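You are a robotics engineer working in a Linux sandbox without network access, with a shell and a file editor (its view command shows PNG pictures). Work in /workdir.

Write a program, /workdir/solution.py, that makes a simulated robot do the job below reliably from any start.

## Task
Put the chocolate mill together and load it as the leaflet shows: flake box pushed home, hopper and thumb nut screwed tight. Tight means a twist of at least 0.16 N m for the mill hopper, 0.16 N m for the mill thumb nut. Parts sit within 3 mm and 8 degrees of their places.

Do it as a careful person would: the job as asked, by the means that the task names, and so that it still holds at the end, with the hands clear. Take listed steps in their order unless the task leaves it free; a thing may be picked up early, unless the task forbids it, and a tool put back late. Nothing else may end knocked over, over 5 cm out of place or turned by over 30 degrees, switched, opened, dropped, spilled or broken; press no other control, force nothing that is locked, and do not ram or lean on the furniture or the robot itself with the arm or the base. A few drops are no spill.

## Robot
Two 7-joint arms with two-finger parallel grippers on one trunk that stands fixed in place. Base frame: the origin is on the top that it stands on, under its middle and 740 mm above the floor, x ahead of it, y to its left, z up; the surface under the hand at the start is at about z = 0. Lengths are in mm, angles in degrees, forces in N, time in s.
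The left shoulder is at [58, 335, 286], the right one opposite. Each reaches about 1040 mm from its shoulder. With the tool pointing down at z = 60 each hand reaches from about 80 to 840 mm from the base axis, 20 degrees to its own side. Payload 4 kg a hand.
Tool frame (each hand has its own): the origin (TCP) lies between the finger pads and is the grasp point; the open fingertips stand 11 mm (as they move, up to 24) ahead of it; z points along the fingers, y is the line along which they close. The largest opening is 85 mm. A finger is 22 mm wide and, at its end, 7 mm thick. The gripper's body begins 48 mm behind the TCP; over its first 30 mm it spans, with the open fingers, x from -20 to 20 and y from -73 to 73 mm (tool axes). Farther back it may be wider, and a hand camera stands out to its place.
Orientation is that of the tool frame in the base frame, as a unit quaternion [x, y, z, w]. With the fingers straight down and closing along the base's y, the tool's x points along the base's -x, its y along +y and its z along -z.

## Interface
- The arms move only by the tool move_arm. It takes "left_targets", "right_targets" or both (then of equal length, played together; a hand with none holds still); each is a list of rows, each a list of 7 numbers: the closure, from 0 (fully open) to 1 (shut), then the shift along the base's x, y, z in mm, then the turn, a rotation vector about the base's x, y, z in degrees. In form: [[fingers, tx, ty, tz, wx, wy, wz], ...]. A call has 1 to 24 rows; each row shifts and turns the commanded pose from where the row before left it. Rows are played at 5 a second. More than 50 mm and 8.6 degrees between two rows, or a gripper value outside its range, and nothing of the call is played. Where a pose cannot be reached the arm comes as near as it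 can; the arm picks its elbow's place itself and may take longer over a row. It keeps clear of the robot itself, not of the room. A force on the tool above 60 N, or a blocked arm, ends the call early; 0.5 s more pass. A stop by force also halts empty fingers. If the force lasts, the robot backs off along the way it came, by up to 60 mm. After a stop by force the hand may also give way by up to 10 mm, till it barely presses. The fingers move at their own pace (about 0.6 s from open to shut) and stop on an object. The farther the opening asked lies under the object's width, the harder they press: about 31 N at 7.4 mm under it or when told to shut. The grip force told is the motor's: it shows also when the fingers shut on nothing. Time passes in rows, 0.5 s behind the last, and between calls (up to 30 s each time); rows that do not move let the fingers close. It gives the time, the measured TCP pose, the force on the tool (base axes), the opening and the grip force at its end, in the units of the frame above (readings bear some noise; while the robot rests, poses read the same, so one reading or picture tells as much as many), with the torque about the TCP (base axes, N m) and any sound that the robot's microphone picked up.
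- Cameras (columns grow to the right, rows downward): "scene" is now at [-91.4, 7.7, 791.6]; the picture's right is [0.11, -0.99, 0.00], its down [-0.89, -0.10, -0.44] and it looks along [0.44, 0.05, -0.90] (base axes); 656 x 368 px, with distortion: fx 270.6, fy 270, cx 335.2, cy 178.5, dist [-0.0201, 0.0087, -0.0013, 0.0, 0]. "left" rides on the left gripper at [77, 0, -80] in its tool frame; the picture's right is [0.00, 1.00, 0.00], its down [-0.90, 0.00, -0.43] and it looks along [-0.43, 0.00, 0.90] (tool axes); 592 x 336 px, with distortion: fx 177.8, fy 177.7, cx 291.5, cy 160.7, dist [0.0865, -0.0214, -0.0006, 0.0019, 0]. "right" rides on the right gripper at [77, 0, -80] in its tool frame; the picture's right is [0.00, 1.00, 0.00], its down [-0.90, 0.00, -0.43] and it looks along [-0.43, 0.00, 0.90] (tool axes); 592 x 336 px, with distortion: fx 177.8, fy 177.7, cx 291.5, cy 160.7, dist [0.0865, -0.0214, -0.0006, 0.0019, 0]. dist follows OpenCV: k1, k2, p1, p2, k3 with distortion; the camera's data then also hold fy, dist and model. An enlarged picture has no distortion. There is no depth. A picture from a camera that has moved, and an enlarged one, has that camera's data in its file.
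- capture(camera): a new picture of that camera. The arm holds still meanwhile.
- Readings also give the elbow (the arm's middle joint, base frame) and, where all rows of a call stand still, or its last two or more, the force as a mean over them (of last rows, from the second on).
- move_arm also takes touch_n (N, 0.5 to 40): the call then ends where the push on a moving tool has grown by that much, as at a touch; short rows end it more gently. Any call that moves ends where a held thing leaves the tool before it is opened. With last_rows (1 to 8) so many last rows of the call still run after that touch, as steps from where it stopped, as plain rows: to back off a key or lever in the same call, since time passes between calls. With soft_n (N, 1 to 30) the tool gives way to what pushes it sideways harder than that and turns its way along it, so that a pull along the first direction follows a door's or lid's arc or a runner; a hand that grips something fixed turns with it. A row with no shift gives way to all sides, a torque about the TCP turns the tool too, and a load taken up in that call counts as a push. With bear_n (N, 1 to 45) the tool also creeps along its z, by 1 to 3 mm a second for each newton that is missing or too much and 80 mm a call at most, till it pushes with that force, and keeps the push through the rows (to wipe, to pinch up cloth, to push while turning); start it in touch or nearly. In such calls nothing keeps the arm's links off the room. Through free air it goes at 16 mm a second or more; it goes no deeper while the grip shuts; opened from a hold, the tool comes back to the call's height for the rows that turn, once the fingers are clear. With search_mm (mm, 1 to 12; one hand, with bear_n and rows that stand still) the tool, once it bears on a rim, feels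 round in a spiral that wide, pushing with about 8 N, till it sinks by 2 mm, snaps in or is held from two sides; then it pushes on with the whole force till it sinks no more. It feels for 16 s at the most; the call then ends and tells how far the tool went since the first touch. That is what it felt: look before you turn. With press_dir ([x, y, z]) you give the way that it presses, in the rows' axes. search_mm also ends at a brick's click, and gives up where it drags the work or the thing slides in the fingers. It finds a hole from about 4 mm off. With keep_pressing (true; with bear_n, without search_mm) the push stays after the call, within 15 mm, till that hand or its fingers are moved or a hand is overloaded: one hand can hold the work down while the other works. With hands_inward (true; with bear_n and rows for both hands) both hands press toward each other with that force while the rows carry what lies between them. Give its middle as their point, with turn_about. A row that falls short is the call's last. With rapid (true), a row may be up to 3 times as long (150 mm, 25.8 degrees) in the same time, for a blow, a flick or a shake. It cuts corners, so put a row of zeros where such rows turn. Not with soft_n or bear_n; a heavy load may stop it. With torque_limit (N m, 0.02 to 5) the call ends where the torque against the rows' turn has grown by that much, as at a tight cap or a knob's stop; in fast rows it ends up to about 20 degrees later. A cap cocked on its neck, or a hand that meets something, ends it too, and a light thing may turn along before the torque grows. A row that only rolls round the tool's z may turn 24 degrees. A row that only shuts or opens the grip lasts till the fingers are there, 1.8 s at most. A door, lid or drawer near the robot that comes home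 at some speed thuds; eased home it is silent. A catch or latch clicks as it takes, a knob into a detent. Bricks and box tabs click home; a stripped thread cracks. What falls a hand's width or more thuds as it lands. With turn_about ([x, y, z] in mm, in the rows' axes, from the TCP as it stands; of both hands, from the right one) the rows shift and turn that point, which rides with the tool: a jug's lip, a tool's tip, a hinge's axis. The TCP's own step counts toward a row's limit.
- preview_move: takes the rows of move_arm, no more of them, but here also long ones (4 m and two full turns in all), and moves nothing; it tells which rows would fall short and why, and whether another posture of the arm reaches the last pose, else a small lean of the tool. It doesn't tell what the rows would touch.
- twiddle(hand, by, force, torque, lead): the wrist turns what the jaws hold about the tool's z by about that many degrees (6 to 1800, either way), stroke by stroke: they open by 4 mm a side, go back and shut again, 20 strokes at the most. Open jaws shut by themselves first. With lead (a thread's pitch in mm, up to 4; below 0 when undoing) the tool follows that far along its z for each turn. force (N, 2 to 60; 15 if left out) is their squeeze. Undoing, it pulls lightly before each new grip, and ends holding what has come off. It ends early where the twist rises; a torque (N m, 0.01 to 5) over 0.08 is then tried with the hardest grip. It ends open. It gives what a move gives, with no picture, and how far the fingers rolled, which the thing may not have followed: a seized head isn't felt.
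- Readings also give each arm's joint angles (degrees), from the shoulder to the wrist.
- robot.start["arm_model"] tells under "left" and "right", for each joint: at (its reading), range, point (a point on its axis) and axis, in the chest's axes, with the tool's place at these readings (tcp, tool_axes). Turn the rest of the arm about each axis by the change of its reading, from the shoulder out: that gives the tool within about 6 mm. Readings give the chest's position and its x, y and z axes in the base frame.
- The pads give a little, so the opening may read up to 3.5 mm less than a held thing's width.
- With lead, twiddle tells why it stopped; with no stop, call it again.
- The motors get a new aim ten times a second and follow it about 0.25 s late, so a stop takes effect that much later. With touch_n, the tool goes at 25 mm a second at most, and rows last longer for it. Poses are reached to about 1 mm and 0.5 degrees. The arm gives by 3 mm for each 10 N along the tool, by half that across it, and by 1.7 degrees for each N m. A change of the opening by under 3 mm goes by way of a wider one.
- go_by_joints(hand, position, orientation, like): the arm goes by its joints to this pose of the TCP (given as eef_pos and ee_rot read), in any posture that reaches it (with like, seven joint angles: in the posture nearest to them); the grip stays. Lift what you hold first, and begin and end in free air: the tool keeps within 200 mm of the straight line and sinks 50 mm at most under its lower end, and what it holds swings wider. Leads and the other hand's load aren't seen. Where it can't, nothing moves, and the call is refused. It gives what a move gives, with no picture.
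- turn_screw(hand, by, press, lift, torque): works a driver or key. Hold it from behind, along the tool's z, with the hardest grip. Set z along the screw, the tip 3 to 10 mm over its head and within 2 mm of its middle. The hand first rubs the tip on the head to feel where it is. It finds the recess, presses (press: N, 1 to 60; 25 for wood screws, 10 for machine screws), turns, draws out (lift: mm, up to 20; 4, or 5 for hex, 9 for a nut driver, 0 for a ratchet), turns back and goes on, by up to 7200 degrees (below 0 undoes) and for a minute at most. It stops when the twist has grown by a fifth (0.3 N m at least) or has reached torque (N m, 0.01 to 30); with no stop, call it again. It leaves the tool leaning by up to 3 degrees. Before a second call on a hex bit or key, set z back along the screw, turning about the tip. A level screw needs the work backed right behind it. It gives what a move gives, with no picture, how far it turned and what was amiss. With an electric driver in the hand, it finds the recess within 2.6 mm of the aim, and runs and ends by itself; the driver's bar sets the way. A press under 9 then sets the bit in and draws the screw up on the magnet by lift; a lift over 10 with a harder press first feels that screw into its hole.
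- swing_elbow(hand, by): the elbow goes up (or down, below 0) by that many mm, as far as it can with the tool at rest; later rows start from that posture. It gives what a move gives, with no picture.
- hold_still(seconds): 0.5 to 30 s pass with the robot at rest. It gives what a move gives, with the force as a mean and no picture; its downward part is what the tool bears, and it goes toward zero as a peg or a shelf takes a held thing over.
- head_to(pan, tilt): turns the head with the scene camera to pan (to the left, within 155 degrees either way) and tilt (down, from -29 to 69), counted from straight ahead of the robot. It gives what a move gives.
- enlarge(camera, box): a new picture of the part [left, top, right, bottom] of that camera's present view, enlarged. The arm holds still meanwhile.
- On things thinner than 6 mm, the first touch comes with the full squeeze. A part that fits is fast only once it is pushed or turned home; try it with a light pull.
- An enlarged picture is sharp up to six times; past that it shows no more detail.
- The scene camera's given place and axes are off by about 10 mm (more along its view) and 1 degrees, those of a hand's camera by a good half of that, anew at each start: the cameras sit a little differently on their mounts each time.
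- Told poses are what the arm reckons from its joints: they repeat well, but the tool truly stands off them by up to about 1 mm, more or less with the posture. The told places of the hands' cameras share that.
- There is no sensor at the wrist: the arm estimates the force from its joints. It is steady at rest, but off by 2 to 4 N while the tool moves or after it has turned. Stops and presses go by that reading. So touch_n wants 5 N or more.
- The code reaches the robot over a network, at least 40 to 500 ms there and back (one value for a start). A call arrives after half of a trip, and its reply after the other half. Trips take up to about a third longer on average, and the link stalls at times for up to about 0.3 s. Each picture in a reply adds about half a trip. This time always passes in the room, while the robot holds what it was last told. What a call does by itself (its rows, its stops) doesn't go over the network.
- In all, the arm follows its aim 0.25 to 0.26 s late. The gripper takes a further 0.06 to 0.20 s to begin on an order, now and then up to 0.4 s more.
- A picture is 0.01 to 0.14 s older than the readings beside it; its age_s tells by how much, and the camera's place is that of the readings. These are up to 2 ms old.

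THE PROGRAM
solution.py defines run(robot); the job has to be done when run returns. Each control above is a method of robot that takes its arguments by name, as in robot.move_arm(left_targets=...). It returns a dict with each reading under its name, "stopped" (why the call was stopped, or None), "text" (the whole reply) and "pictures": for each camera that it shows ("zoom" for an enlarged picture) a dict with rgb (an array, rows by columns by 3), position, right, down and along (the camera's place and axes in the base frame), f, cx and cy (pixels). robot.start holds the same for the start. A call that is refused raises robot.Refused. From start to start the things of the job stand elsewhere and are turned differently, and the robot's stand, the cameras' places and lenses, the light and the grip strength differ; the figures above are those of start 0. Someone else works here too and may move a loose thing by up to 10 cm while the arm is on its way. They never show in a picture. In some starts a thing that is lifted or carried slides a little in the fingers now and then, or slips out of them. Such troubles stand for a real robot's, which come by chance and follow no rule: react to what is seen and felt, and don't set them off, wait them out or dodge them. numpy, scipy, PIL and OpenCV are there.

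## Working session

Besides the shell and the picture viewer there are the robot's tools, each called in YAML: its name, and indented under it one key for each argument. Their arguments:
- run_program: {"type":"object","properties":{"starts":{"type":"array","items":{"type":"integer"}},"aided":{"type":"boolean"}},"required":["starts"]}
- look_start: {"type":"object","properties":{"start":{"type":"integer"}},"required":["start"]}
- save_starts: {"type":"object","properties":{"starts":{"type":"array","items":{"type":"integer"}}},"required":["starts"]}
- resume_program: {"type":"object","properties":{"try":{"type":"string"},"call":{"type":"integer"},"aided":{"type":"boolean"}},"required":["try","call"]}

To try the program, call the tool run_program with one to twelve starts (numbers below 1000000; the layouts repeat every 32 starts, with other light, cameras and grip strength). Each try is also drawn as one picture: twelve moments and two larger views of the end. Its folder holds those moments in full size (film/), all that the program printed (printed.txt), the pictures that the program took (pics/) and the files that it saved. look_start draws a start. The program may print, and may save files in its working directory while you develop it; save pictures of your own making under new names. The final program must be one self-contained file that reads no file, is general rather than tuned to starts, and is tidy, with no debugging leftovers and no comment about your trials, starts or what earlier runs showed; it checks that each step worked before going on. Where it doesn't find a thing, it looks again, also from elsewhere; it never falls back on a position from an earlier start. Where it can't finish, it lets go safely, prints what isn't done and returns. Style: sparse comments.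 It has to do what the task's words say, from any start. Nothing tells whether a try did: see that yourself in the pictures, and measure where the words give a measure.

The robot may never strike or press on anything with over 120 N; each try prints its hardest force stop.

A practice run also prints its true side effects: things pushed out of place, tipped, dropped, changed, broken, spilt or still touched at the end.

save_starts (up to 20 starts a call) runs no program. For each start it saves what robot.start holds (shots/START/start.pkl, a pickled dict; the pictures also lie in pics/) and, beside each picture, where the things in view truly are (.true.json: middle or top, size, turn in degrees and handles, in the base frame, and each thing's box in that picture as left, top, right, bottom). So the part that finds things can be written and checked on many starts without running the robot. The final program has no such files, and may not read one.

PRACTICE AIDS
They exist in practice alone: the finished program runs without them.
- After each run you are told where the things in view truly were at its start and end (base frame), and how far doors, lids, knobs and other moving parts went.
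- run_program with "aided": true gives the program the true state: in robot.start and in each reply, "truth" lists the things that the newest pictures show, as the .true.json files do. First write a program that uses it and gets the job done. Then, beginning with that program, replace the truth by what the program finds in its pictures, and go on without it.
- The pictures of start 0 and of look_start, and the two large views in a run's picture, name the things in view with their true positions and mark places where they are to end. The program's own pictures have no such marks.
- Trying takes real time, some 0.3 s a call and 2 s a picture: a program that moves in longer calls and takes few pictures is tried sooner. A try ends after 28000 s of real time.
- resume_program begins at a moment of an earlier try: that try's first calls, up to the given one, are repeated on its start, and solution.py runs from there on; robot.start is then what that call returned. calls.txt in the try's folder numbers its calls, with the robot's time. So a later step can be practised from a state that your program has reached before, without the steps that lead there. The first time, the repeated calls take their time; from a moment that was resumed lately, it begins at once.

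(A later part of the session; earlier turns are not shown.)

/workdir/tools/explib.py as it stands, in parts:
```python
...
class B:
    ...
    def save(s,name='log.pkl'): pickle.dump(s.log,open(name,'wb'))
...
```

run_program:
  starts: [500012,500013,500014,500015,500016,500017,500018,500019,500020,500021,500022,500023]

```text
start 500012: the program ran to its end; ended at 653 s after 294 calls; force stops 0; side effects: none; picture: runs/042_start500012/film.png
truly, at the start (base frame, mm): chocolate mill base middle [344.0, 207.0, 77.0], turned -3.0 degrees; mill flake box middle [346.0, 449.0, 26.0], turned 60.0 degrees; grating disc middle [191.0, 124.0, 9.0], turned 78.0 degrees; white chocolate wheel middle [149.0, 18.0, 13.0], turned 161.0 degrees; mill press plate middle [218.0, -195.0, 34.0], turned -116.0 degrees; mill crank middle [378.0, -218.0, 30.0], turned 122.0 degrees; mill hopper middle [274.0, 601.0, 24.0], turned 55.0 degrees; mill thumb nut middle [291.0, -126.0, 16.0], turned -8.0 degrees; chocolate mill leaflet middle [562.0, 108.0, 133.0], turned -90.0 degrees; marble disc board middle [256.0, 437.0, 4.0], turned -77.0 degrees; marble crank board middle [309.0, -150.0, 4.0], turned -112.0 degrees
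truly, at the end (base frame, mm): chocolate mill base middle [344.0, 207.0, 77.0], turned -3.0 degrees; mill flake box middle [345.0, 216.0, 34.0], turned -3.0 degrees; grating disc middle [345.0, 230.0, 71.0], turned 65.0 degrees; white chocolate wheel middle [345.0, 230.0, 77.0], turned 163.0 degrees; mill press plate middle [344.0, 230.0, 116.0], turned -3.0 degrees; mill crank middle [375.0, 228.0, 151.0], turned -5.0 degrees; mill hopper middle [345.0, 230.0, 88.0], turned -8.0 degrees; mill thumb nut middle [345.0, 230.0, 151.0], turned -12.0 degrees
grating disc: it lies otherwise than it seemed
The mill is assembled and loaded.

start 500013: the program ran to its end; ended at 740 s after 301 calls; force stops 0; side effects: none; picture: runs/042_start500013/film.png
truly, at the start (base frame, mm): chocolate mill base middle [215.0, -45.0, 77.0], turned -9.0 degrees; mill flake box middle [517.0, 293.0, 18.0], turned -56.0 degrees; grating disc middle [363.0, -111.0, 9.0], turned -15.0 degrees; white chocolate wheel middle [285.0, -180.0, 13.0], turned -9.0 degrees; mill crank middle [512.0, -496.0, 22.0], turned -176.0 degrees; mill hopper middle [202.0, 204.0, 24.0], turned -43.0 degrees; mill thumb nut middle [282.0, -319.0, 16.0], turned -134.0 degrees; marble crank board middle [387.0, -343.0, 4.0], turned -79.0 degrees; chocolate mill leaflet middle [624.0, -176.0, 133.0], turned -90.0 degrees; marble disc board middle [368.0, 171.0, 4.0], turned -90.0 degrees
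truly, at the end (base frame, mm): chocolate mill base middle [216.0, -44.0, 77.0], turned -9.0 degrees; mill flake box middle [217.0, -36.0, 34.0], turned -9.0 degrees; grating disc middle [219.0, -22.0, 71.0], turned 21.0 degrees; white chocolate wheel middle [219.0, -22.0, 77.0], turned -3.0 degrees; mill press plate middle [219.0, -22.0, 116.0], turned -10.0 degrees; mill crank middle [248.0, -27.0, 151.0], turned -11.0 degrees; mill hopper middle [219.0, -22.0, 88.0], turned -51.0 degrees; mill thumb nut middle [219.0, -22.0, 151.0], turned -135.0 degrees
crank: it slipped out of the fingers
thumb nut: it caught on its way down
The mill is assembled and loaded.

start 500014: the program ran to its end; ended at 852 s after 390 calls; force stops 0; side effects: none; picture: runs/042_start500014/film.png
truly, at the start (base frame, mm): chocolate mill base middle [257.0, -109.0, 77.0], turned -15.0 degrees; mill flake box middle [354.0, 278.0, 26.0], turned -90.0 degrees; grating disc middle [413.0, -86.0, 9.0], turned 132.0 degrees; white chocolate wheel middle [422.0, -400.0, 13.0], turned 59.0 degrees; mill press plate middle [255.0, -387.0, 34.0], turned 149.0 degrees; mill crank middle [291.0, -209.0, 13.0], turned -7.0 degrees; mill hopper middle [473.0, 153.0, 32.0], turned -104.0 degrees; mill thumb nut middle [462.0, -307.0, 8.0], turned 135.0 degrees; chocolate mill leaflet middle [624.0, -177.0, 133.0], turned -90.0 degrees; marble disc board middle [397.0, 197.0, 4.0], turned -93.0 degrees; marble crank board middle [258.0, -342.0, 4.0], turned -100.0 degrees
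truly, at the end (base frame, mm): chocolate mill base middle [257.0, -108.0, 77.0], turned -15.0 degrees; mill flake box middle [260.0, -100.0, 34.0], turned -15.0 degrees; grating disc middle [263.0, -87.0, 71.0], turned 107.0 degrees; white chocolate wheel middle [263.0, -86.0, 77.0], turned 115.0 degrees; mill press plate middle [263.0, -86.0, 116.0], turned -105.0 degrees; mill crank middle [292.0, -95.0, 151.0], turned -17.0 degrees; mill hopper middle [263.0, -87.0, 88.0], turned -136.0 degrees; mill thumb nut middle [263.0, -87.0, 151.0], turned -138.0 degrees
flake box: the left arm finds no clear way
grating disc: it is no longer where it was
grating disc: it slipped out of the fingers
crank: it lies otherwise than it seemed
crank: it slipped out of the fingers
thumb nut: it slipped out of the fingers
The mill is assembled and loaded.

start 500015: the program ran to its end; ended at 748 s after 286 calls; force stops 0; side effects: none; picture: runs/042_start500015/film.png
truly, at the start (base frame, mm): chocolate mill base middle [288.0, -116.0, 77.0], turned 1.0 degrees; mill flake box middle [199.0, 131.0, 26.0], turned -137.0 degrees; grating disc middle [173.0, 302.0, 17.0], turned -54.0 degrees; white chocolate wheel middle [175.0, -26.0, 13.0], turned 33.0 degrees; mill press plate middle [262.0, -325.0, 34.0], turned 118.0 degrees; mill crank middle [435.0, -443.0, 30.0], turned 27.0 degrees; mill hopper middle [464.0, 310.0, 24.0], turned -177.0 degrees; mill thumb nut middle [393.0, 13.0, 8.0], turned -178.0 degrees; chocolate mill leaflet middle [573.0, -70.0, 133.0], turned -89.0 degrees; marble crank board middle [354.0, -359.0, 4.0], turned -88.0 degrees; marble disc board middle [240.0, 211.0, 4.0], turned -96.0 degrees
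truly, at the end (base frame, mm): chocolate mill base middle [288.0, -116.0, 77.0], turned 1.0 degrees; mill flake box middle [289.0, -108.0, 34.0], turned 1.0 degrees; grating disc middle [288.0, -94.0, 71.0], turned 62.0 degrees; mill press plate middle [287.0, -94.0, 116.0], turned 91.0 degrees; mill crank middle [318.0, -94.0, 151.0], turned -1.0 degrees; mill hopper middle [288.0, -94.0, 88.0], turned 124.0 degrees; mill thumb nut middle [288.0, -94.0, 151.0], turned 168.0 degrees
The mill is assembled and loaded.

start 500016: the program ran to its end; ended at 779 s after 320 calls; force stops 0; side effects: none; picture: runs/042_start500016/film.png
truly, at the start (base frame, mm): chocolate mill base middle [179.0, -47.0, 77.0], turned -44.0 degrees; mill flake box middle [405.0, 174.0, 26.0], turned -135.0 degrees; grating disc middle [60.0, 159.0, 9.0], turned -139.0 degrees; white chocolate wheel middle [545.0, -399.0, 13.0], turned -91.0 degrees; mill press plate middle [440.0, -261.0, 29.0], turned 165.0 degrees; mill hopper middle [355.0, 341.0, 29.0], turned -18.0 degrees; mill thumb nut middle [359.0, -158.0, 8.0], turned 33.0 degrees; chocolate mill leaflet middle [581.0, -70.0, 133.0], turned -89.0 degrees; marble disc board middle [318.0, 221.0, 4.0], turned -90.0 degrees; marble crank board middle [318.0, -314.0, 4.0], turned -90.0 degrees
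truly, at the end (base frame, mm): chocolate mill base middle [179.0, -47.0, 77.0], turned -44.0 degrees; mill flake box middle [185.0, -41.0, 34.0], turned -44.0 degrees; grating disc middle [194.0, -31.0, 71.0], turned -130.0 degrees; white chocolate wheel middle [195.0, -30.0, 77.0], turned -26.0 degrees; mill press plate middle [194.0, -30.0, 116.0], turned 135.0 degrees; mill crank middle [215.0, -51.0, 151.0], turned -46.0 degrees; mill hopper middle [195.0, -31.0, 88.0], turned -136.0 degrees; mill thumb nut middle [195.0, -31.0, 151.0], turned 74.0 degrees
flake box: the left hand can't place it as it holds it
grating disc: the left arm finds no clear way
grating disc: the right arm finds no clear way
grating disc: the right hand can't place it as it holds it
grating disc: it slipped out of the fingers
chocolate wheel: it is no longer where it was
The mill is assembled and loaded.

start 500017: the program ran to its end; ended at 817 s after 391 calls; force stops 0; side effects: none; picture: runs/042_start500017/film.png
truly, at the start (base frame, mm): chocolate mill base middle [325.0, -70.0, 77.0], turned -92.0 degrees; mill flake box middle [293.0, -211.0, 18.0], turned -78.0 degrees; grating disc middle [259.0, 287.0, 9.0], turned 95.0 degrees; white chocolate wheel middle [401.0, -207.0, 13.0], turned 22.0 degrees; mill press plate middle [399.0, -354.0, 34.0], turned 58.0 degrees; mill crank middle [491.0, -505.0, 22.0], turned 58.0 degrees; mill hopper middle [147.0, -18.0, 24.0], turned -145.0 degrees; mill thumb nut middle [246.0, -569.0, 8.0], turned -56.0 degrees; chocolate mill leaflet middle [577.0, -174.0, 133.0], turned -90.0 degrees; marble disc board middle [318.0, 121.0, 4.0], turned -90.0 degrees; marble crank board middle [317.0,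 -414.0, 4.0], turned -90.0 degrees
truly, at the end (base frame, mm): chocolate mill base middle [325.0, -70.0, 77.0], turned -92.0 degrees; mill flake box middle [333.0, -71.0, 34.0], turned -92.0 degrees; grating disc middle [347.0, -71.0, 71.0], turned 97.0 degrees; white chocolate wheel middle [347.0, -72.0, 77.0], turned 22.0 degrees; mill press plate middle [348.0, -71.0, 116.0], turned 87.0 degrees; mill crank middle [345.0, -101.0, 151.0], turned -94.0 degrees; mill hopper middle [347.0, -71.0, 88.0], turned -122.0 degrees; mill thumb nut middle [347.0, -71.0, 151.0], turned 47.0 degrees
grating disc: it slipped out of the fingers
grating disc: it slipped out of the fingers
grating disc: it slipped out of the fingers
chocolate wheel: it slipped out of the fingers
chocolate wheel: it slipped out of the fingers
crank: it slipped out of the fingers
The mill is assembled and loaded.

start 500018: the program ran to its end; ended at 652 s after 280 calls; force stops 0; side effects: none; picture: runs/042_start500018/film.png
truly, at the start (base frame, mm): chocolate mill base middle [177.0, -179.0, 77.0], turned -90.0 degrees; mill flake box middle [238.0, 187.0, 26.0], turned 39.0 degrees; grating disc middle [363.0, -114.0, 9.0], turned 151.0 degrees; white chocolate wheel middle [380.0, -276.0, 13.0], turned -164.0 degrees; mill press plate middle [213.0, -547.0, 34.0], turned 1.0 degrees; mill crank middle [387.0, -427.0, 28.0], turned 63.0 degrees; mill hopper middle [203.0, -42.0, 24.0], turned 132.0 degrees; mill thumb nut middle [305.0, -269.0, 8.0], turned -149.0 degrees; chocolate mill leaflet middle [563.0, -161.0, 133.0], turned -91.0 degrees; marble crank board middle [284.0, -467.0, 4.0], turned -66.0 degrees; marble disc board middle [296.0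, 149.0, 4.0], turned -117.0 degrees
truly, at the end (base frame, mm): chocolate mill base middle [219.0, -180.0, 77.0], turned -90.0 degrees; mill flake box middle [227.0, -181.0, 34.0], turned -90.0 degrees; grating disc middle [242.0, -179.0, 71.0], turned 157.0 degrees; white chocolate wheel middle [241.0, -179.0, 77.0], turned -135.0 degrees; mill press plate middle [241.0, -179.0, 116.0], turned 89.0 degrees; mill crank middle [240.0, -209.0, 151.0], turned -93.0 degrees; mill hopper middle [241.0, -180.0, 88.0], turned 117.0 degrees; mill thumb nut middle [241.0, -180.0, 151.0], turned 157.0 degrees
The mill is assembled and loaded.

start 500019: the program ran to its end; ended at 717 s after 299 calls; force stops 0; side effects: none; picture: runs/042_start500019/film.png
truly, at the start (base frame, mm): chocolate mill base middle [290.0, -85.0, 77.0], turned -133.0 degrees; mill flake box middle [453.0, 200.0, 26.0], turned -6.0 degrees; grating disc middle [260.0, 71.0, 9.0], turned -148.0 degrees; white chocolate wheel middle [430.0, -353.0, 17.0], turned 76.0 degrees; mill press plate middle [315.0, -384.0, 34.0], turned 85.0 degrees; mill crank middle [226.0, -264.0, 29.0], turned 129.0 degrees; mill hopper middle [409.0, 401.0, 24.0], turned -167.0 degrees; mill thumb nut middle [301.0, -301.0, 16.0], turned 49.0 degrees; chocolate mill leaflet middle [599.0, 33.0, 133.0], turned -90.0 degrees; marble disc board middle [368.0, 221.0, 4.0], turned -90.0 degrees; marble crank board middle [308.0, -350.0, 4.0], turned -107.0 degrees
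truly, at the end (base frame, mm): chocolate mill base middle [290.0, -85.0, 77.0], turned -133.0 degrees; mill flake box middle [297.0, -90.0, 34.0], turned -133.0 degrees; grating disc middle [307.0, -100.0, 71.0], turned -172.0 degrees; white chocolate wheel middle [306.0, -99.0, 77.0], turned 137.0 degrees; mill press plate middle [307.0, -100.0, 116.0], turned 137.0 degrees; mill crank middle [286.0, -122.0, 151.0], turned -134.0 degrees; mill hopper middle [307.0, -100.0, 88.0], turned 113.0 degrees; mill thumb nut middle [307.0, -100.0, 151.0], turned 63.0 degrees
crank: it slipped out of the fingers
crank: it lies otherwise than it seemed
The mill is assembled and loaded.

start 500020: the program ran to its end; ended at 738 s after 274 calls; force stops 0; side effects: none; picture: runs/042_start500020/film.png
truly, at the start (base frame, mm): chocolate mill base middle [274.0, -58.0, 77.0], turned 89.0 degrees; mill flake box middle [434.0, 236.0, 26.0], turned -168.0 degrees; grating disc middle [445.0, -14.0, 9.0], turned 132.0 degrees; white chocolate wheel middle [232.0, 67.0, 13.0], turned -76.0 degrees; mill press plate middle [309.0, -265.0, 34.0], turned -120.0 degrees; mill crank middle [397.0, -423.0, 30.0], turned -69.0 degrees; mill hopper middle [233.0, 370.0, 24.0], turned -125.0 degrees; mill thumb nut middle [225.0, -179.0, 8.0], turned -115.0 degrees; chocolate mill leaflet middle [618.0, -53.0, 133.0], turned -94.0 degrees; marble disc board middle [368.0, 221.0, 4.0], turned -90.0 degrees; marble crank board middle [361.0, -344.0, 4.0], turned -105.0 degrees
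truly, at the end (base frame, mm): chocolate mill base middle [274.0, -58.0, 77.0], turned 89.0 degrees; mill flake box middle [265.0, -58.0, 34.0], turned 89.0 degrees; grating disc middle [251.0, -57.0, 71.0], turned 146.0 degrees; white chocolate wheel middle [252.0, -58.0, 77.0], turned -99.0 degrees; mill press plate middle [251.0, -58.0, 116.0], turned -1.0 degrees; mill crank middle [252.0, -28.0, 151.0], turned 87.0 degrees; mill hopper middle [251.0, -57.0, 88.0], turned 174.0 degrees; mill thumb nut middle [251.0, -57.0, 151.0], turned -101.0 degrees
The mill is assembled and loaded.

start 500021: the program ran to its end; ended at 805 s after 342 calls; force stops 0; side effects: none; picture: runs/042_start500021/film.png
truly, at the start (base frame, mm): chocolate mill base middle [247.0, -83.0, 77.0], turned 88.0 degrees; mill flake box middle [442.0, -29.0, 18.0], turned 156.0 degrees; grating disc middle [587.0, 241.0, 9.0], turned -90.0 degrees; white chocolate wheel middle [398.0, -134.0, 13.0], turned 142.0 degrees; mill press plate middle [271.0, -335.0, 34.0], turned 10.0 degrees; mill crank middle [381.0, -524.0, 22.0], turned 67.0 degrees; mill hopper middle [292.0, 395.0, 24.0], turned 48.0 degrees; mill thumb nut middle [462.0, -248.0, 12.0], turned -23.0 degrees; chocolate mill leaflet middle [617.0, -96.0, 133.0], turned -87.0 degrees; marble crank board middle [356.0, -299.0, 4.0], turned -87.0 degrees; marble disc board middle [368.0, 221.0, 4.0], turned -90.0 degrees
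truly, at the end (base frame, mm): chocolate mill base middle [247.0, -83.0, 77.0], turned 88.0 degrees; mill flake box middle [239.0, -83.0, 34.0], turned 88.0 degrees; grating disc middle [225.0, -83.0, 71.0], turned -131.0 degrees; white chocolate wheel middle [224.0, -83.0, 77.0], turned 157.0 degrees; mill press plate middle [224.0, -83.0, 116.0], turned -2.0 degrees; mill crank middle [226.0, -53.0, 151.0], turned 86.0 degrees; mill hopper middle [225.0, -83.0, 88.0], turned -29.0 degrees; mill thumb nut middle [225.0, -83.0, 151.0], turned -67.0 degrees
flake box: it slipped out of the fingers
hopper: it lies otherwise than it seemed
The mill is assembled and loaded.

start 500022: the program ran to its end; ended at 693 s after 286 calls; force stops 0; side effects: none; picture: runs/042_start500022/film.png
truly, at the start (base frame, mm): chocolate mill base middle [216.0, -3.0, 77.0], turned 58.0 degrees; mill flake box middle [292.0, 461.0, 18.0], turned -109.0 degrees; grating disc middle [435.0, 124.0, 9.0], turned -2.0 degrees; white chocolate wheel middle [457.0, -135.0, 18.0], turned 137.0 degrees; mill press plate middle [332.0, -359.0, 34.0], turned 47.0 degrees; mill crank middle [171.0, -264.0, 22.0], turned -88.0 degrees; mill hopper middle [309.0, 157.0, 29.0], turned 96.0 degrees; mill thumb nut middle [357.0, -21.0, 8.0], turned 149.0 degrees; chocolate mill leaflet middle [616.0, 65.0, 133.0], turned -87.0 degrees; marble disc board middle [366.0, 290.0, 4.0], turned -75.0 degrees; marble crank board middle [360.0, -257.0, 4.0], turned -82.0 degrees
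truly, at the end (base frame, mm): chocolate mill base middle [216.0, -3.0, 77.0], turned 58.0 degrees; mill flake box middle [209.0, 2.0, 34.0], turned 58.0 degrees; white chocolate wheel middle [198.0, 9.0, 77.0], turned 138.0 degrees; mill press plate middle [196.0, 9.0, 116.0], turned 148.0 degrees; mill crank middle [213.0, 34.0, 151.0], turned 56.0 degrees; mill hopper middle [197.0, 9.0, 88.0], turned 95.0 degrees; mill thumb nut middle [197.0, 9.0, 151.0], turned -160.0 degrees
crank: it slipped out of the fingers
The mill is assembled and loaded.

start 500023: the program ran to its end; ended at 803 s after 305 calls; force stops 0; side effects: none; picture: runs/042_start500023/film.png
truly, at the start (base frame, mm): chocolate mill base middle [340.0, -52.0, 77.0], turned 82.0 degrees; mill flake box middle [274.0, 278.0, 26.0], turned -142.0 degrees; grating disc middle [180.0, 82.0, 9.0], turned 180.0 degrees; white chocolate wheel middle [170.0, -102.0, 13.0], turned -140.0 degrees; mill press plate middle [204.0, -424.0, 29.0], turned -79.0 degrees; mill crank middle [315.0, -471.0, 24.0], turned -153.0 degrees; mill hopper middle [391.0, 264.0, 32.0], turned 0.0 degrees; mill thumb nut middle [191.0, -182.0, 8.0], turned -1.0 degrees; chocolate mill leaflet middle [555.0, -117.0, 133.0], turned -88.0 degrees; marble disc board middle [294.0, 239.0, 4.0], turned -95.0 degrees; marble crank board middle [312.0, -344.0, 4.0], turned -78.0 degrees
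truly, at the end (base frame, mm): chocolate mill base middle [298.0, -46.0, 77.0], turned 82.0 degrees; mill flake box middle [289.0, -44.0, 34.0], turned 82.0 degrees; grating disc middle [276.0, -42.0, 71.0], turned 180.0 degrees; white chocolate wheel middle [276.0, -43.0, 77.0], turned -72.0 degrees; mill press plate middle [275.0, -43.0, 116.0], turned 82.0 degrees; mill crank middle [279.0, -13.0, 151.0], turned 81.0 degrees; mill hopper middle [275.0, -42.0, 88.0], turned -38.0 degrees; mill thumb nut middle [275.0, -42.0, 151.0], turned 21.0 degrees
crank: it slipped out of the fingers
The mill is assembled and loaded.
```

View /workdir/runs/042_start500015/film.png

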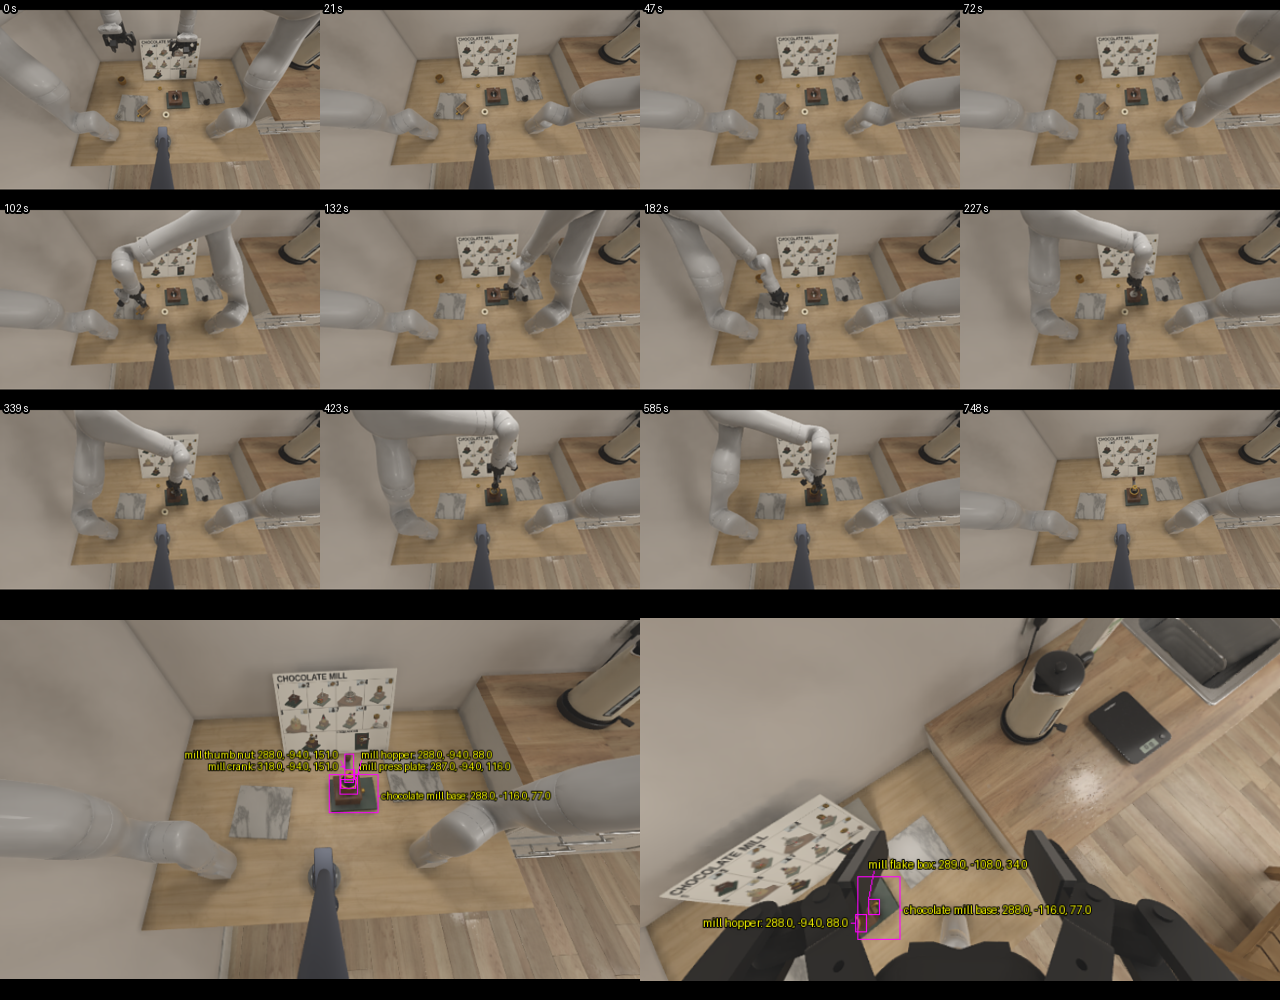

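View /workdir/runs/042_start500022/film.png

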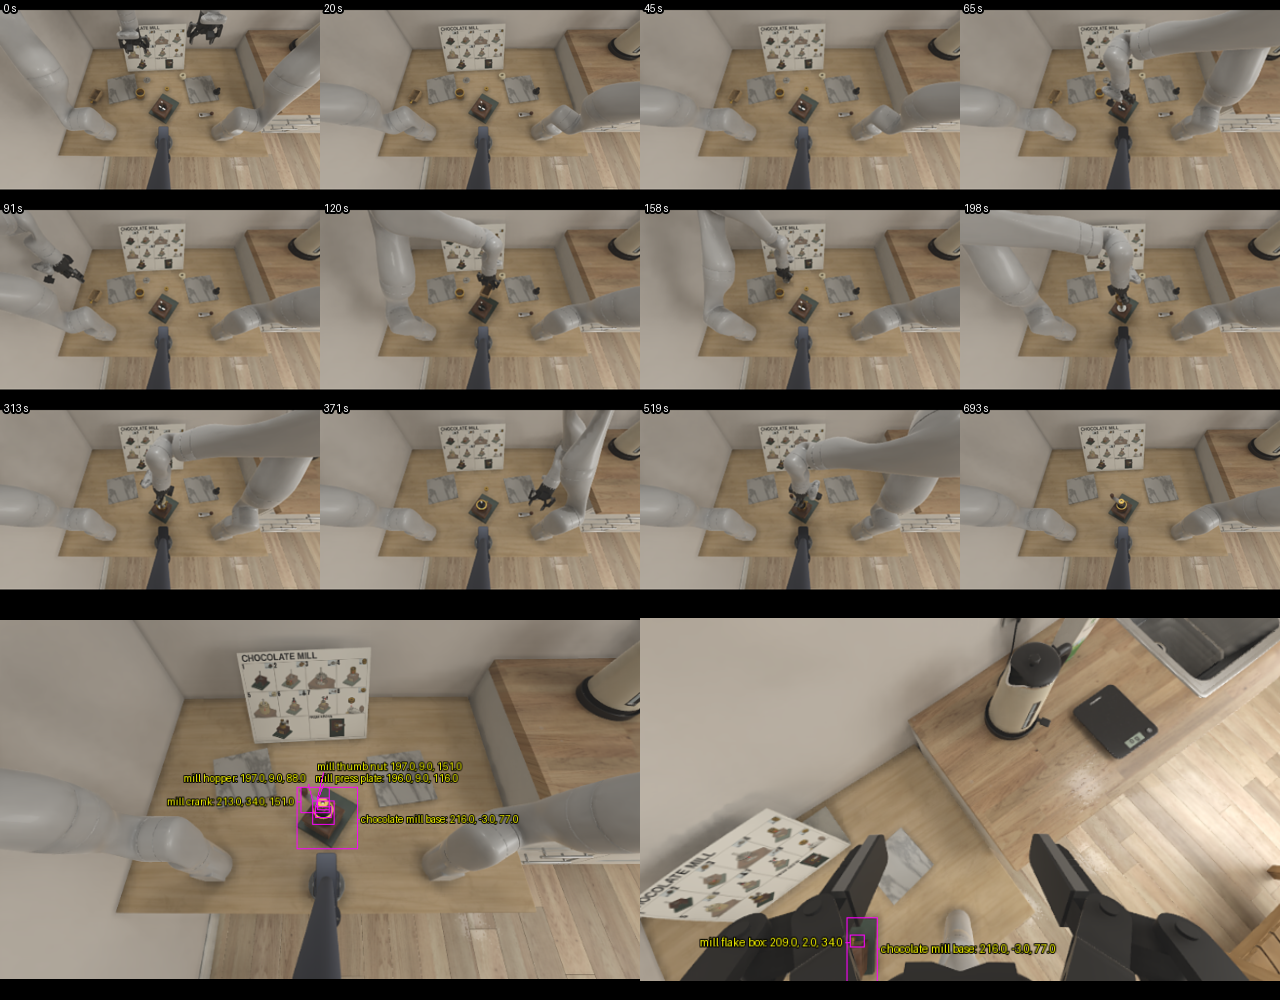

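run_program:
  starts: [500024,500025,500026,500027,500028,500029,500030,500031]

```text
start 500024: the program ran to its end; ended at 671 s after 295 calls; force stops 0; side effects: none; picture: runs/043_start500024/film.png
truly, at the start (base frame, mm): chocolate mill base middle [406.0, -31.0, 77.0], turned 114.0 degrees; mill flake box middle [217.0, 227.0, 26.0], turned 16.0 degrees; grating disc middle [314.0, 344.0, 17.0], turned 134.0 degrees; white chocolate wheel middle [233.0, -196.0, 13.0], turned 84.0 degrees; mill press plate middle [535.0, -338.0, 26.0], turned 127.0 degrees; mill crank middle [431.0, -281.0, 30.0], turned 57.0 degrees; mill hopper middle [400.0, 188.0, 28.0], turned -161.0 degrees; mill thumb nut middle [153.0, -84.0, 8.0], turned 43.0 degrees; chocolate mill leaflet middle [627.0, -24.0, 133.0], turned -90.0 degrees; marble disc board middle [288.0, 291.0, 4.0], turned -82.0 degrees; marble crank board middle [378.0, -254.0, 4.0], turned -92.0 degrees
truly, at the end (base frame, mm): chocolate mill base middle [406.0, -31.0, 77.0], turned 114.0 degrees; mill flake box middle [398.0, -33.0, 34.0], turned 114.0 degrees; grating disc middle [385.0, -40.0, 71.0], turned 105.0 degrees; mill press plate middle [385.0, -40.0, 116.0], turned -158.0 degrees; mill crank middle [375.0, -12.0, 151.0], turned 111.0 degrees; mill hopper middle [385.0, -40.0, 88.0], turned 174.0 degrees; mill thumb nut middle [385.0, -40.0, 151.0], turned -19.0 degrees
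grating disc: the fingers missed it
grating disc: it lies otherwise than it seemed
The mill is assembled and loaded.

start 500025: the program ran to its end; ended at 727 s after 295 calls; force stops 0; side effects: none; picture: runs/043_start500025/film.png
truly, at the start (base frame, mm): chocolate mill base middle [320.0, 216.0, 77.0], turned 162.0 degrees; mill flake box middle [601.0, 450.0, 18.0], turned 115.0 degrees; grating disc middle [370.0, 364.0, 17.0], turned -23.0 degrees; white chocolate wheel middle [138.0, 111.0, 13.0], turned -174.0 degrees; mill press plate middle [449.0, 6.0, 34.0], turned -176.0 degrees; mill crank middle [182.0, -103.0, 22.0], turned 98.0 degrees; mill hopper middle [332.0, 578.0, 32.0], turned 1.0 degrees; mill thumb nut middle [470.0, 212.0, 8.0], turned 119.0 degrees; marble crank board middle [368.0, -64.0, 4.0], turned -90.0 degrees; marble disc board middle [332.0, 494.0, 4.0], turned -114.0 degrees; chocolate mill leaflet middle [633.0, 172.0, 133.0], turned -89.0 degrees
truly, at the end (base frame, mm): chocolate mill base middle [320.0, 216.0, 77.0], turned 161.0 degrees; mill flake box middle [318.0, 208.0, 34.0], turned 161.0 degrees; grating disc middle [313.0, 194.0, 71.0], turned 0.0 degrees; mill press plate middle [313.0, 194.0, 116.0], turned 161.0 degrees; mill crank middle [285.0, 204.0, 151.0], turned 160.0 degrees; mill hopper middle [313.0, 194.0, 88.0], turned -78.0 degrees; mill thumb nut middle [313.0, 194.0, 151.0], turned 126.0 degrees
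crank: it is no longer where it was
crank: it sits badly in the fingers
The mill is assembled and loaded.

start 500026: the program ran to its end; ended at 710 s after 342 calls; force stops 0; side effects: none; picture: runs/043_start500026/film.png
truly, at the start (base frame, mm): chocolate mill base middle [325.0, -38.0, 77.0], turned 156.0 degrees; mill flake box middle [374.0, 175.0, 26.0], turned 26.0 degrees; grating disc middle [241.0, 314.0, 17.0], turned -167.0 degrees; white chocolate wheel middle [376.0, -189.0, 13.0], turned 93.0 degrees; mill press plate middle [162.0, -246.0, 26.0], turned 80.0 degrees; mill crank middle [174.0, -455.0, 22.0], turned 34.0 degrees; mill hopper middle [366.0, 350.0, 28.0], turned 174.0 degrees; mill thumb nut middle [327.0, -372.0, 16.0], turned 43.0 degrees; chocolate mill leaflet middle [551.0, -142.0, 133.0], turned -95.0 degrees; marble disc board middle [275.0, 222.0, 4.0], turned -78.0 degrees; marble crank board middle [282.0, -317.0, 4.0], turned -124.0 degrees
truly, at the end (base frame, mm): chocolate mill base middle [325.0, -39.0, 77.0], turned 156.0 degrees; mill flake box middle [321.0, -46.0, 34.0], turned 156.0 degrees; grating disc middle [316.0, -59.0, 71.0], turned 162.0 degrees; white chocolate wheel middle [317.0, -59.0, 77.0], turned 90.0 degrees; mill press plate middle [316.0, -60.0, 116.0], turned 65.0 degrees; mill crank middle [289.0, -46.0, 151.0], turned 154.0 degrees; mill hopper middle [316.0, -59.0, 88.0], turned 110.0 degrees; mill thumb nut middle [316.0, -59.0, 151.0], turned 119.0 degrees
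The mill is assembled and loaded.

start 500027: the program ran to its end; ended at 841 s after 325 calls; force stops 0; side effects: none; picture: runs/043_start500027/film.png
truly, at the start (base frame, mm): chocolate mill base middle [392.0, 244.0, 77.0], turned -99.0 degrees; mill flake box middle [273.0, 427.0, 26.0], turned -175.0 degrees; grating disc middle [193.0, 229.0, 9.0], turned 161.0 degrees; white chocolate wheel middle [423.0, 31.0, 21.0], turned -8.0 degrees; mill press plate middle [323.0, -42.0, 34.0], turned -116.0 degrees; mill crank middle [172.0, -107.0, 22.0], turned 10.0 degrees; mill hopper middle [551.0, 462.0, 24.0], turned 138.0 degrees; mill thumb nut middle [486.0, -68.0, 13.0], turned 40.0 degrees; chocolate mill leaflet middle [626.0, 108.0, 133.0], turned -89.0 degrees; marble disc board middle [343.0, 453.0, 4.0], turned -95.0 degrees; marble crank board middle [379.0, -74.0, 4.0], turned -84.0 degrees
truly, at the end (base frame, mm): chocolate mill base middle [392.0, 244.0, 77.0], turned -99.0 degrees; mill flake box middle [400.0, 242.0, 34.0], turned -99.0 degrees; grating disc middle [414.0, 241.0, 71.0], turned 151.0 degrees; mill press plate middle [415.0, 241.0, 116.0], turned -101.0 degrees; mill crank middle [409.0, 211.0, 151.0], turned -102.0 degrees; mill hopper middle [414.0, 240.0, 88.0], turned 113.0 degrees; mill thumb nut middle [414.0, 240.0, 151.0], turned -168.0 degrees
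truly, parts that move: kettle lid turns from 0 (shut) to 82 (open) degrees: -0 at the start, -0 to -0 on the way, -0 at the end
The mill is assembled and loaded.

start 500028: the program ran to its end; ended at 722 s after 285 calls; force stops 0; side effects: none; picture: runs/043_start500028/film.png
truly, at the start (base frame, mm): chocolate mill base middle [263.0, -132.0, 77.0], turned 111.0 degrees; mill flake box middle [199.0, 150.0, 26.0], turned -50.0 degrees; grating disc middle [144.0, 224.0, 17.0], turned -75.0 degrees; white chocolate wheel middle [418.0, -529.0, 13.0], turned -77.0 degrees; mill press plate middle [509.0, -420.0, 30.0], turned -55.0 degrees; mill crank middle [467.0, -134.0, 22.0], turned -46.0 degrees; mill hopper middle [417.0, -5.0, 24.0], turned -67.0 degrees; mill thumb nut middle [351.0, -369.0, 16.0], turned -89.0 degrees; marble crank board middle [389.0, -361.0, 4.0], turned -86.0 degrees; chocolate mill leaflet middle [627.0, -124.0, 133.0], turned -90.0 degrees; marble disc board middle [258.0, 203.0, 4.0], turned -60.0 degrees
truly, at the end (base frame, mm): chocolate mill base middle [263.0, -132.0, 77.0], turned 111.0 degrees; mill flake box middle [255.0, -135.0, 34.0], turned 111.0 degrees; grating disc middle [242.0, -141.0, 71.0], turned -108.0 degrees; white chocolate wheel middle [242.0, -140.0, 77.0], turned 8.0 degrees; mill press plate middle [242.0, -141.0, 116.0], turned 19.0 degrees; mill crank middle [232.0, -113.0, 151.0], turned 108.0 degrees; mill hopper middle [242.0, -141.0, 88.0], turned -88.0 degrees; mill thumb nut middle [242.0, -141.0, 151.0], turned -36.0 degrees
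grating disc: it slipped out of the fingers
hopper: it is no longer where it was
The mill is assembled and loaded.

start 500029: the program ran to its end; ended at 749 s after 335 calls; force stops 0; side effects: none; picture: runs/043_start500029/film.png
truly, at the start (base frame, mm): chocolate mill base middle [385.0, 174.0, 77.0], turned -96.0 degrees; mill flake box middle [396.0, 371.0, 26.0], turned 91.0 degrees; grating disc middle [174.0, 200.0, 9.0], turned 100.0 degrees; white chocolate wheel middle [223.0, -216.0, 13.0], turned 49.0 degrees; mill press plate middle [182.0, 43.0, 30.0], turned -107.0 degrees; mill crank middle [414.0, -143.0, 13.0], turned -110.0 degrees; mill hopper middle [272.0, 435.0, 32.0], turned -140.0 degrees; mill thumb nut middle [262.0, -123.0, 16.0], turned -149.0 degrees; marble crank board middle [283.0, -67.0, 4.0], turned -100.0 degrees; marble disc board middle [292.0, 425.0, 4.0], turned -83.0 degrees; chocolate mill leaflet middle [626.0, 220.0, 133.0], turned -92.0 degrees
truly, at the end (base frame, mm): chocolate mill base middle [385.0, 174.0, 77.0], turned -96.0 degrees; mill flake box middle [393.0, 173.0, 34.0], turned -96.0 degrees; grating disc middle [407.0, 172.0, 71.0], turned 77.0 degrees; mill press plate middle [408.0, 173.0, 116.0], turned -96.0 degrees; mill crank middle [404.0, 143.0, 151.0], turned -97.0 degrees; mill hopper middle [407.0, 172.0, 88.0], turned 171.0 degrees; mill thumb nut middle [407.0, 172.0, 151.0], turned -140.0 degrees
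hopper: it is no longer where it was
The mill is assembled and loaded.

start 500030: the program ran to its end; ended at 768 s after 351 calls; force stops 0; side effects: none; picture: runs/043_start500030/film.png
truly, at the start (base frame, mm): chocolate mill base middle [333.0, -120.0, 77.0], turned 93.0 degrees; mill flake box middle [131.0, 78.0, 18.0], turned -50.0 degrees; grating disc middle [409.0, 368.0, 9.0], turned -64.0 degrees; white chocolate wheel middle [263.0, 0.0, 13.0], turned 152.0 degrees; mill press plate middle [301.0, -353.0, 34.0], turned -16.0 degrees; mill crank middle [615.0, -343.0, 22.0], turned -127.0 degrees; mill hopper middle [409.0, 181.0, 32.0], turned 72.0 degrees; mill thumb nut middle [387.0, -524.0, 8.0], turned 42.0 degrees; chocolate mill leaflet middle [598.0, -37.0, 133.0], turned -95.0 degrees; marble disc board middle [333.0, 152.0, 4.0], turned -91.0 degrees; marble crank board middle [313.0, -329.0, 4.0], turned -91.0 degrees
truly, at the end (base frame, mm): chocolate mill base middle [333.0, -120.0, 77.0], turned 93.0 degrees; mill flake box middle [324.0, -120.0, 34.0], turned 93.0 degrees; grating disc middle [311.0, -122.0, 71.0], turned -125.0 degrees; mill press plate middle [310.0, -122.0, 116.0], turned 2.0 degrees; mill crank middle [310.0, -92.0, 151.0], turned 90.0 degrees; mill hopper middle [310.0, -122.0, 88.0], turned 45.0 degrees; mill thumb nut middle [310.0, -122.0, 151.0], turned 100.0 degrees
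flake box: it lies otherwise than it seemed
chocolate wheel: it is no longer where it was
The mill is assembled and loaded.

start 500031: the program ran to its end; ended at 827 s after 361 calls; force stops 0; side effects: none; picture: runs/043_start500031/film.png
truly, at the start (base frame, mm): chocolate mill base middle [332.0, -200.0, 77.0], turned -90.0 degrees; mill flake box middle [159.0, 167.0, 24.0], turned 52.0 degrees; grating disc middle [388.0, -28.0, 9.0], turned 162.0 degrees; white chocolate wheel middle [222.0, -417.0, 21.0], turned -132.0 degrees; mill press plate middle [164.0, -247.0, 26.0], turned -174.0 degrees; mill crank middle [267.0, -44.0, 22.0], turned 180.0 degrees; mill hopper middle [167.0, -148.0, 24.0], turned 20.0 degrees; chocolate mill leaflet middle [580.0, -184.0, 133.0], turned -89.0 degrees; marble crank board middle [306.0, -400.0, 4.0], turned -88.0 degrees; marble disc board middle [270.0, 145.0, 4.0], turned -96.0 degrees
truly, at the end (base frame, mm): chocolate mill base middle [332.0, -200.0, 77.0], turned -90.0 degrees; mill flake box middle [340.0, -201.0, 34.0], turned -90.0 degrees; grating disc middle [354.0, -200.0, 71.0], turned 141.0 degrees; white chocolate wheel middle [353.0, -199.0, 77.0], turned -97.0 degrees; mill press plate middle [355.0, -199.0, 116.0], turned -91.0 degrees; mill crank middle [353.0, -230.0, 151.0], turned -93.0 degrees; mill hopper middle [354.0, -200.0, 88.0], turned 34.0 degrees; mill thumb nut middle [354.0, -200.0, 151.0], turned 108.0 degrees
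The mill is assembled and loaded.
```

```bash
cd /workdir && ls runs/043_start500024/pics | grep png | tr '\n' ' '; echo; grep -n -i -E "twiddle|capture|enlarge" runs/043_start500024/calls.txt | sed -n 1,120p | cut -c1-90 | tail -60; echo; for d in runs/04[123]_start5000*; do n=$(grep -c "slipped out" $d/printed.txt); echo -n "${d##*start}:$n "; done; echo; cat runs/04[123]_start5000*/printed.txt | sed 's/^[a-z ]*: //' | sort | uniq -c | sort -rn
```

```text
000_left.png 000_right.png 000_scene.png 001_left.png 002_right.png 013_scene.png 014_left.png 015_right.png 016_zoom.png 020_zoom.png 022_zoom.png 026_zoom.png 033_zoom.png 035_zoom.png 039_zoom.png 043_zoom.png 044_zoom.png 045_zoom.png 046_zoom.png 047_zoom.png 049_zoom.png 050_zoom.png 051_zoom.png 053_zoom.png 054_zoom.png 055_zoom.png 056_zoom.png 058_zoom.png 064_zoom.png 065_zoom.png 067_zoom.png 076_zoom.png 077_zoom.png 103_zoom.png 104_zoom.png 110_zoom.png 111_zoom.png 113_zoom.png 121_zoom.png 122_zoom.png 123_zoom.png 131_zoom.png 132_zoom.png 134_zoom.png 142_zoom.png 143_zoom.png 152_zoom.png 153_zoom.png 159_zoom.png 160_zoom.png 162_zoom.png 171_zoom.png 172_zoom.png 196_zoom.png 197_zoom.png 199_zoom.png 200_zoom.png 202_zoom.png 211_zoom.png 212_zoom.png 220_zoom.png 221_zoom.png 227_zoom.png 228_zoom.png 230_zoom.png 236_zoom.png 237_zoom.png 245_zoom.png 246_zoom.png 248_zoom.png 249_zoom.png 251_zoom.png 258_zoom.png 259_zoom.png 266_zoom.png 267_zoom.png 270_zoom.png 271_zoom.png 273_zoom.png 281_zoom.png 282_zoom.png 334_zoom.png 335_zoom.png 
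46:46 77.8 s enlarge
50:50 87.8 s enlarge
51:51 88.0 s enlarge
53:53 92.3 s enlarge
60:60 104.0 s enlarge
61:61 104.3 s enlarge
81:81 141.7 s enlarge
82:82 142.0 s enlarge
87:87 153.9 s enlarge
88:88 154.1 s enlarge
90:90 155.9 s enlarge
97:97 165.6 s enlarge
98:98 165.8 s enlarge
99:99 166.6 s enlarge
105:105 181.3 s enlarge
106:106 181.4 s enlarge
108:108 183.8 s enlarge
115:115 193.2 s enlarge
116:116 193.4 s enlarge
124:124 206.8 s enlarge
125:125 207.0 s enlarge
130:130 218.6 s enlarge
131:131 218.7 s enlarge
133:133 220.4 s enlarge
141:141 232.0 s enlarge
142:142 232.2 s enlarge
149:149 302.0 s twiddle
163:163 319.4 s enlarge
164:164 319.7 s enlarge
166:166 323.2 s enlarge
167:167 323.4 s enlarge
169:169 325.8 s enlarge
177:177 336.9 s enlarge
178:178 337.1 s enlarge
186:186 350.1 s enlarge
187:187 350.4 s enlarge
192:192 361.9 s enlarge
193:193 362.1 s enlarge
195:195 363.9 s enlarge
201:201 373.3 s enlarge
202:202 373.6 s enlarge
209:209 384.6 s enlarge
210:210 384.9 s enlarge
212:212 388.5 s enlarge
213:213 388.6 s enlarge
215:215 392.3 s enlarge
221:221 402.0 s enlarge
222:222 402.2 s enlarge
229:229 412.6 s enlarge
230:230 412.9 s enlarge
232:232 417.5 s enlarge
233:233 417.7 s enlarge
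235:235 421.1 s enlarge
243:243 432.0 s enlarge
244:244 432.2 s enlarge
248:248 502.8 s twiddle
249:249 564.4 s twiddle
250:250 620.0 s twiddle
292:292 664.9 s enlarge
293:293 665.2 s enlarge

500000:0 500001:0 500002:0 500003:0 500004:0 500005:0 500006:0 500007:0 500008:2 500009:2 500010:0 500011:2 500012:0 500013:1 500014:3 500015:0 500016:1 500017:6 500018:0 500019:1 500020:0 500021:1 500022:1 500023:1 500024:0 500025:0 500026:0 500027:0 500028:1 500029:0 500030:0 500031:0 
     32 The mill is assembled and loaded.
     22 it slipped out of the fingers
     11 it is no longer where it was
      9 it lies otherwise than it seemed
      3 the left arm finds no clear way
      3 it sits badly in the fingers
      2 the right arm finds no clear way
      2 the fingers missed it
      1 the right hand can't place it as it holds it
      1 the left hand can't place it as it holds it
      1 the fingers met something on their way
      1 no hand can get at it
      1 it caught on its way in
      1 it caught on its way down
```

```bash
cd /workdir && grep -n -i -E "def |0\.28" solution.py | sed -n '/def fit_\|def screw\|def seat\|def check\|def verify\|0\.28\|def seen\|def in_place\|def run/p'
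```

```text
428:    "steel": ((-0.6, -0.28, -0.34), (0.8, -0.11, -0.15)),
429:    "black": ((-1.8, -0.28, -0.36), (-0.5, -0.10, -0.16)),
430:    "green": ((-1.2, -0.52, -0.28), (-0.1, -0.27, -0.12)),
1472:    def check_load(self, arm):
1829:SNUG, TIGHT, FIRM = 0.22, 0.28, 0.45
1897:    def screw_tight(self, arm, part):
1923:    def screw_again(self, part):
2005:    def check_seat(self, arm, part):
2038:    def fit_part(self, arm, part):
2130:def run(robot):
```

```bash
cd /workdir && sed -n 1890,1935p solution.py; sed -n 2000,2037p solution.py; cat runs/043_start500024/pics/220_zoom.json | head -40
```

```text
                arm.play([np.zeros(6)] * 2, bear_n=8, search_mm=3, press_dir=[0, 0, -1])
            if arm.tool[2, 3] > height - 2:
                break
            end = nudged(arm.tool, Z * (end[2, 3] - arm.tool[2, 3]))
        arm.feel(above)
        raise Setback("it caught on its way down")

    def screw_tight(self, arm, part):
        """Runs the part in the fingers down its thread, nips it up and lets go."""
        start, opening, arm.load, stop = arm.tool, arm.width + RELEASE, None, None
        for _ in range(int(part.thread / part.lead / 2) + 2):
            stop = stop or arm.call("twiddle", hand=arm.side, by=900, force=25, torque=SNUG, lead=part.lead)["stopped"]
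        arm.set_opening(opening)
        arm.go(pose(arm.tool[:3, 3], start[:3, :3]), 5)
        twists = [0]
        while stop and "twist" in stop and len(twists) < 5 and twists[-1] < FIRM - 0.04:
            twists.append(self.nip_up(arm))
        if max(twists) > TIGHT:
            self.tight.append(part)
        arm.go(backed(arm.tool, HOVER), 15)

    @staticmethod
    def nip_up(arm):
        """Grips, turns on in small steps and opens again; gives the twist that was borne."""
        opening = arm.opening
        arm.set_opening(0)
        twists = [arm.twist]
        while len(twists) < 12 and twists[-1] - twists[0] < FIRM:
            arm.play([np.r_[0, 0, 0, Z * -1.2], np.zeros(6)])
            twists.append(arm.twist)
        arm.set_opening(opening)
        return max(twists) - max(twists[0], arm.twist)

    def screw_again(self, part):
        """Takes hold of a part that is already on its thread."""
        arm, grip = self.plan_grip(part, part.frame, part.grips, self.mounting, self.arms)
        if not arm:
            raise Setback("no hand can get at it")
        self.using = [arm, grip]
        self.bring(arm, backed(part.frame @ grip.frame, HOVER), [part.frame @ grip.frame])
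        self.grasp(arm, part, grip)
        self.screw_tight(arm, part)
        self.check_seat(arm, part)

    def slide_in(self, arm):
        above, before, inside = self.line_up(arm)
            points = [(0, 0, SPINDLE_TIP + 65)]
        return self.bring_to_any((hand, facing(apply(base.frame, point), way + roll + more))
                                 for hand in (arm, self.room.other(arm)) for point in points for more in rolls
                                 if part is not self.box or point[1] - 77 * np.cos(np.radians(roll + more)) < -85)

    def check_seat(self, arm, part):
        """Looks whether the part is on its seat, or has stuck on its way there."""
        base, shape = self.base, part.shape
        outward, travel = (-Y, 70) if part is self.box else (Z, SPINDLE_TIP - part.seat[2, 3])
        # The crank droops on its square till the nut holds it down.
        droops, limits = ((0, 3, 6, 9), (2.5, 2.5, 6.5)) if part is self.crank else ((0,), (2.5, 2.5, 3))
        starts = [pose(outward * distance) @ part.seat @ turn(Y * droop)
                  for distance in np.arange(0, travel + 4, 4) for droop in droops]
        give = (*1 + 2 * abs(outward), *[1 + droops[-1] / 4] * 2, 8)
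        for roll in (0, 60):
            arm = self.look_down(arm, part, roll) or arm
            self.eyes.measure_base(arm, base)
            part.frame = base.frame @ part.seat
            view = self.eyes.look_at(arm, part, 15)
            seated, *stuck = (Sighting(shape, fit(shape, base.frame @ start, view, (2, 1.2, 0.7, 0.4), give), view)
                              for start in starts)
            # Higher up the spindle its edges may line up with the rims of other parts, so its paint has to show too.
            stuck = [sighting for sighting in stuck if part is self.box or sighting.paint > 0.25]
            best = max([seated, *stuck], key=lambda sighting: sighting.edges)
            if part.thread and part not in self.tight:
                other = self.eyes.pin_down(part, view, part.middle, 10, part.foot)
                best = other if lean(other.frame) < 20 else best
            part.frame = best.frame if best.edges > SEATED else None
            if part.frame is not None:
                part.fitted = self.is_within(part, limits) and (not part.thread or part in self.tight)
                return
        raise Setback("it is not on its seat")

    def push_home(self):
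        arm = self.push(self.plan_knob_push(inverse(self.base.frame) @ self.box.frame), TOUCH)
        self.box.frame = self.base.frame @ self.box.seat
        self.check_seat(arm, self.box)

{"position": [433.0, -99.9, 298.4], "right": [-0.7804, -0.6252, -0.0063], "down": [-0.5671, 0.7035, 0.4285], "along": [-0.2635, 0.338, -0.9035], "f": 333.7, "cx": 312.0, "cy": 222.4, "age_s": 0.101}
```

```bash
cd /workdir && cat > tmp/wheel_montage.py <<'EOF'
import glob, json, os, re
import numpy as np
from PIL import Image, ImageDraw
starts = [500000, 500001, 500002, 500004, 500015, 500024, 500025, 500027, 500029, 500030]
rows = []
for s in starts:
    d = glob.glob(f"runs/04[123]_start{s}")[0]
    calls = [l.split() for l in open(d + "/calls.txt")]
    calls = [c for c in calls if c and c[0].isdigit()]
    zooms = sorted(glob.glob(d + "/pics/*_zoom.png"))
    enl = [int(c[0]) for c in calls if c[3] == "enlarge"]
    tw = [int(c[0]) for c in calls if c[3] == "twiddle"]
    sel = [z for z, n in zip(zooms, enl) if n > tw[0]][5:13]
    rows.append((s, sel))
W = 150
im = Image.new("RGB", (W * 8, W * len(rows)))
dr = ImageDraw.Draw(im)
for r, (s, sel) in enumerate(rows):
    for c, z in enumerate(sel):
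        t = Image.open(z).convert("RGB"); t.thumbnail((W, W))
        im.paste(t, (c * W, r * W)); dr.text((c * W + 2, r * W + 2), f"{s%100}:{os.path.basename(z)[:3]}", fill=(255, 255, 0))
im.save("tmp/wheel_montage.png")
EOF
python3 tmp/wheel_montage.py
```

```text
(no output)
```

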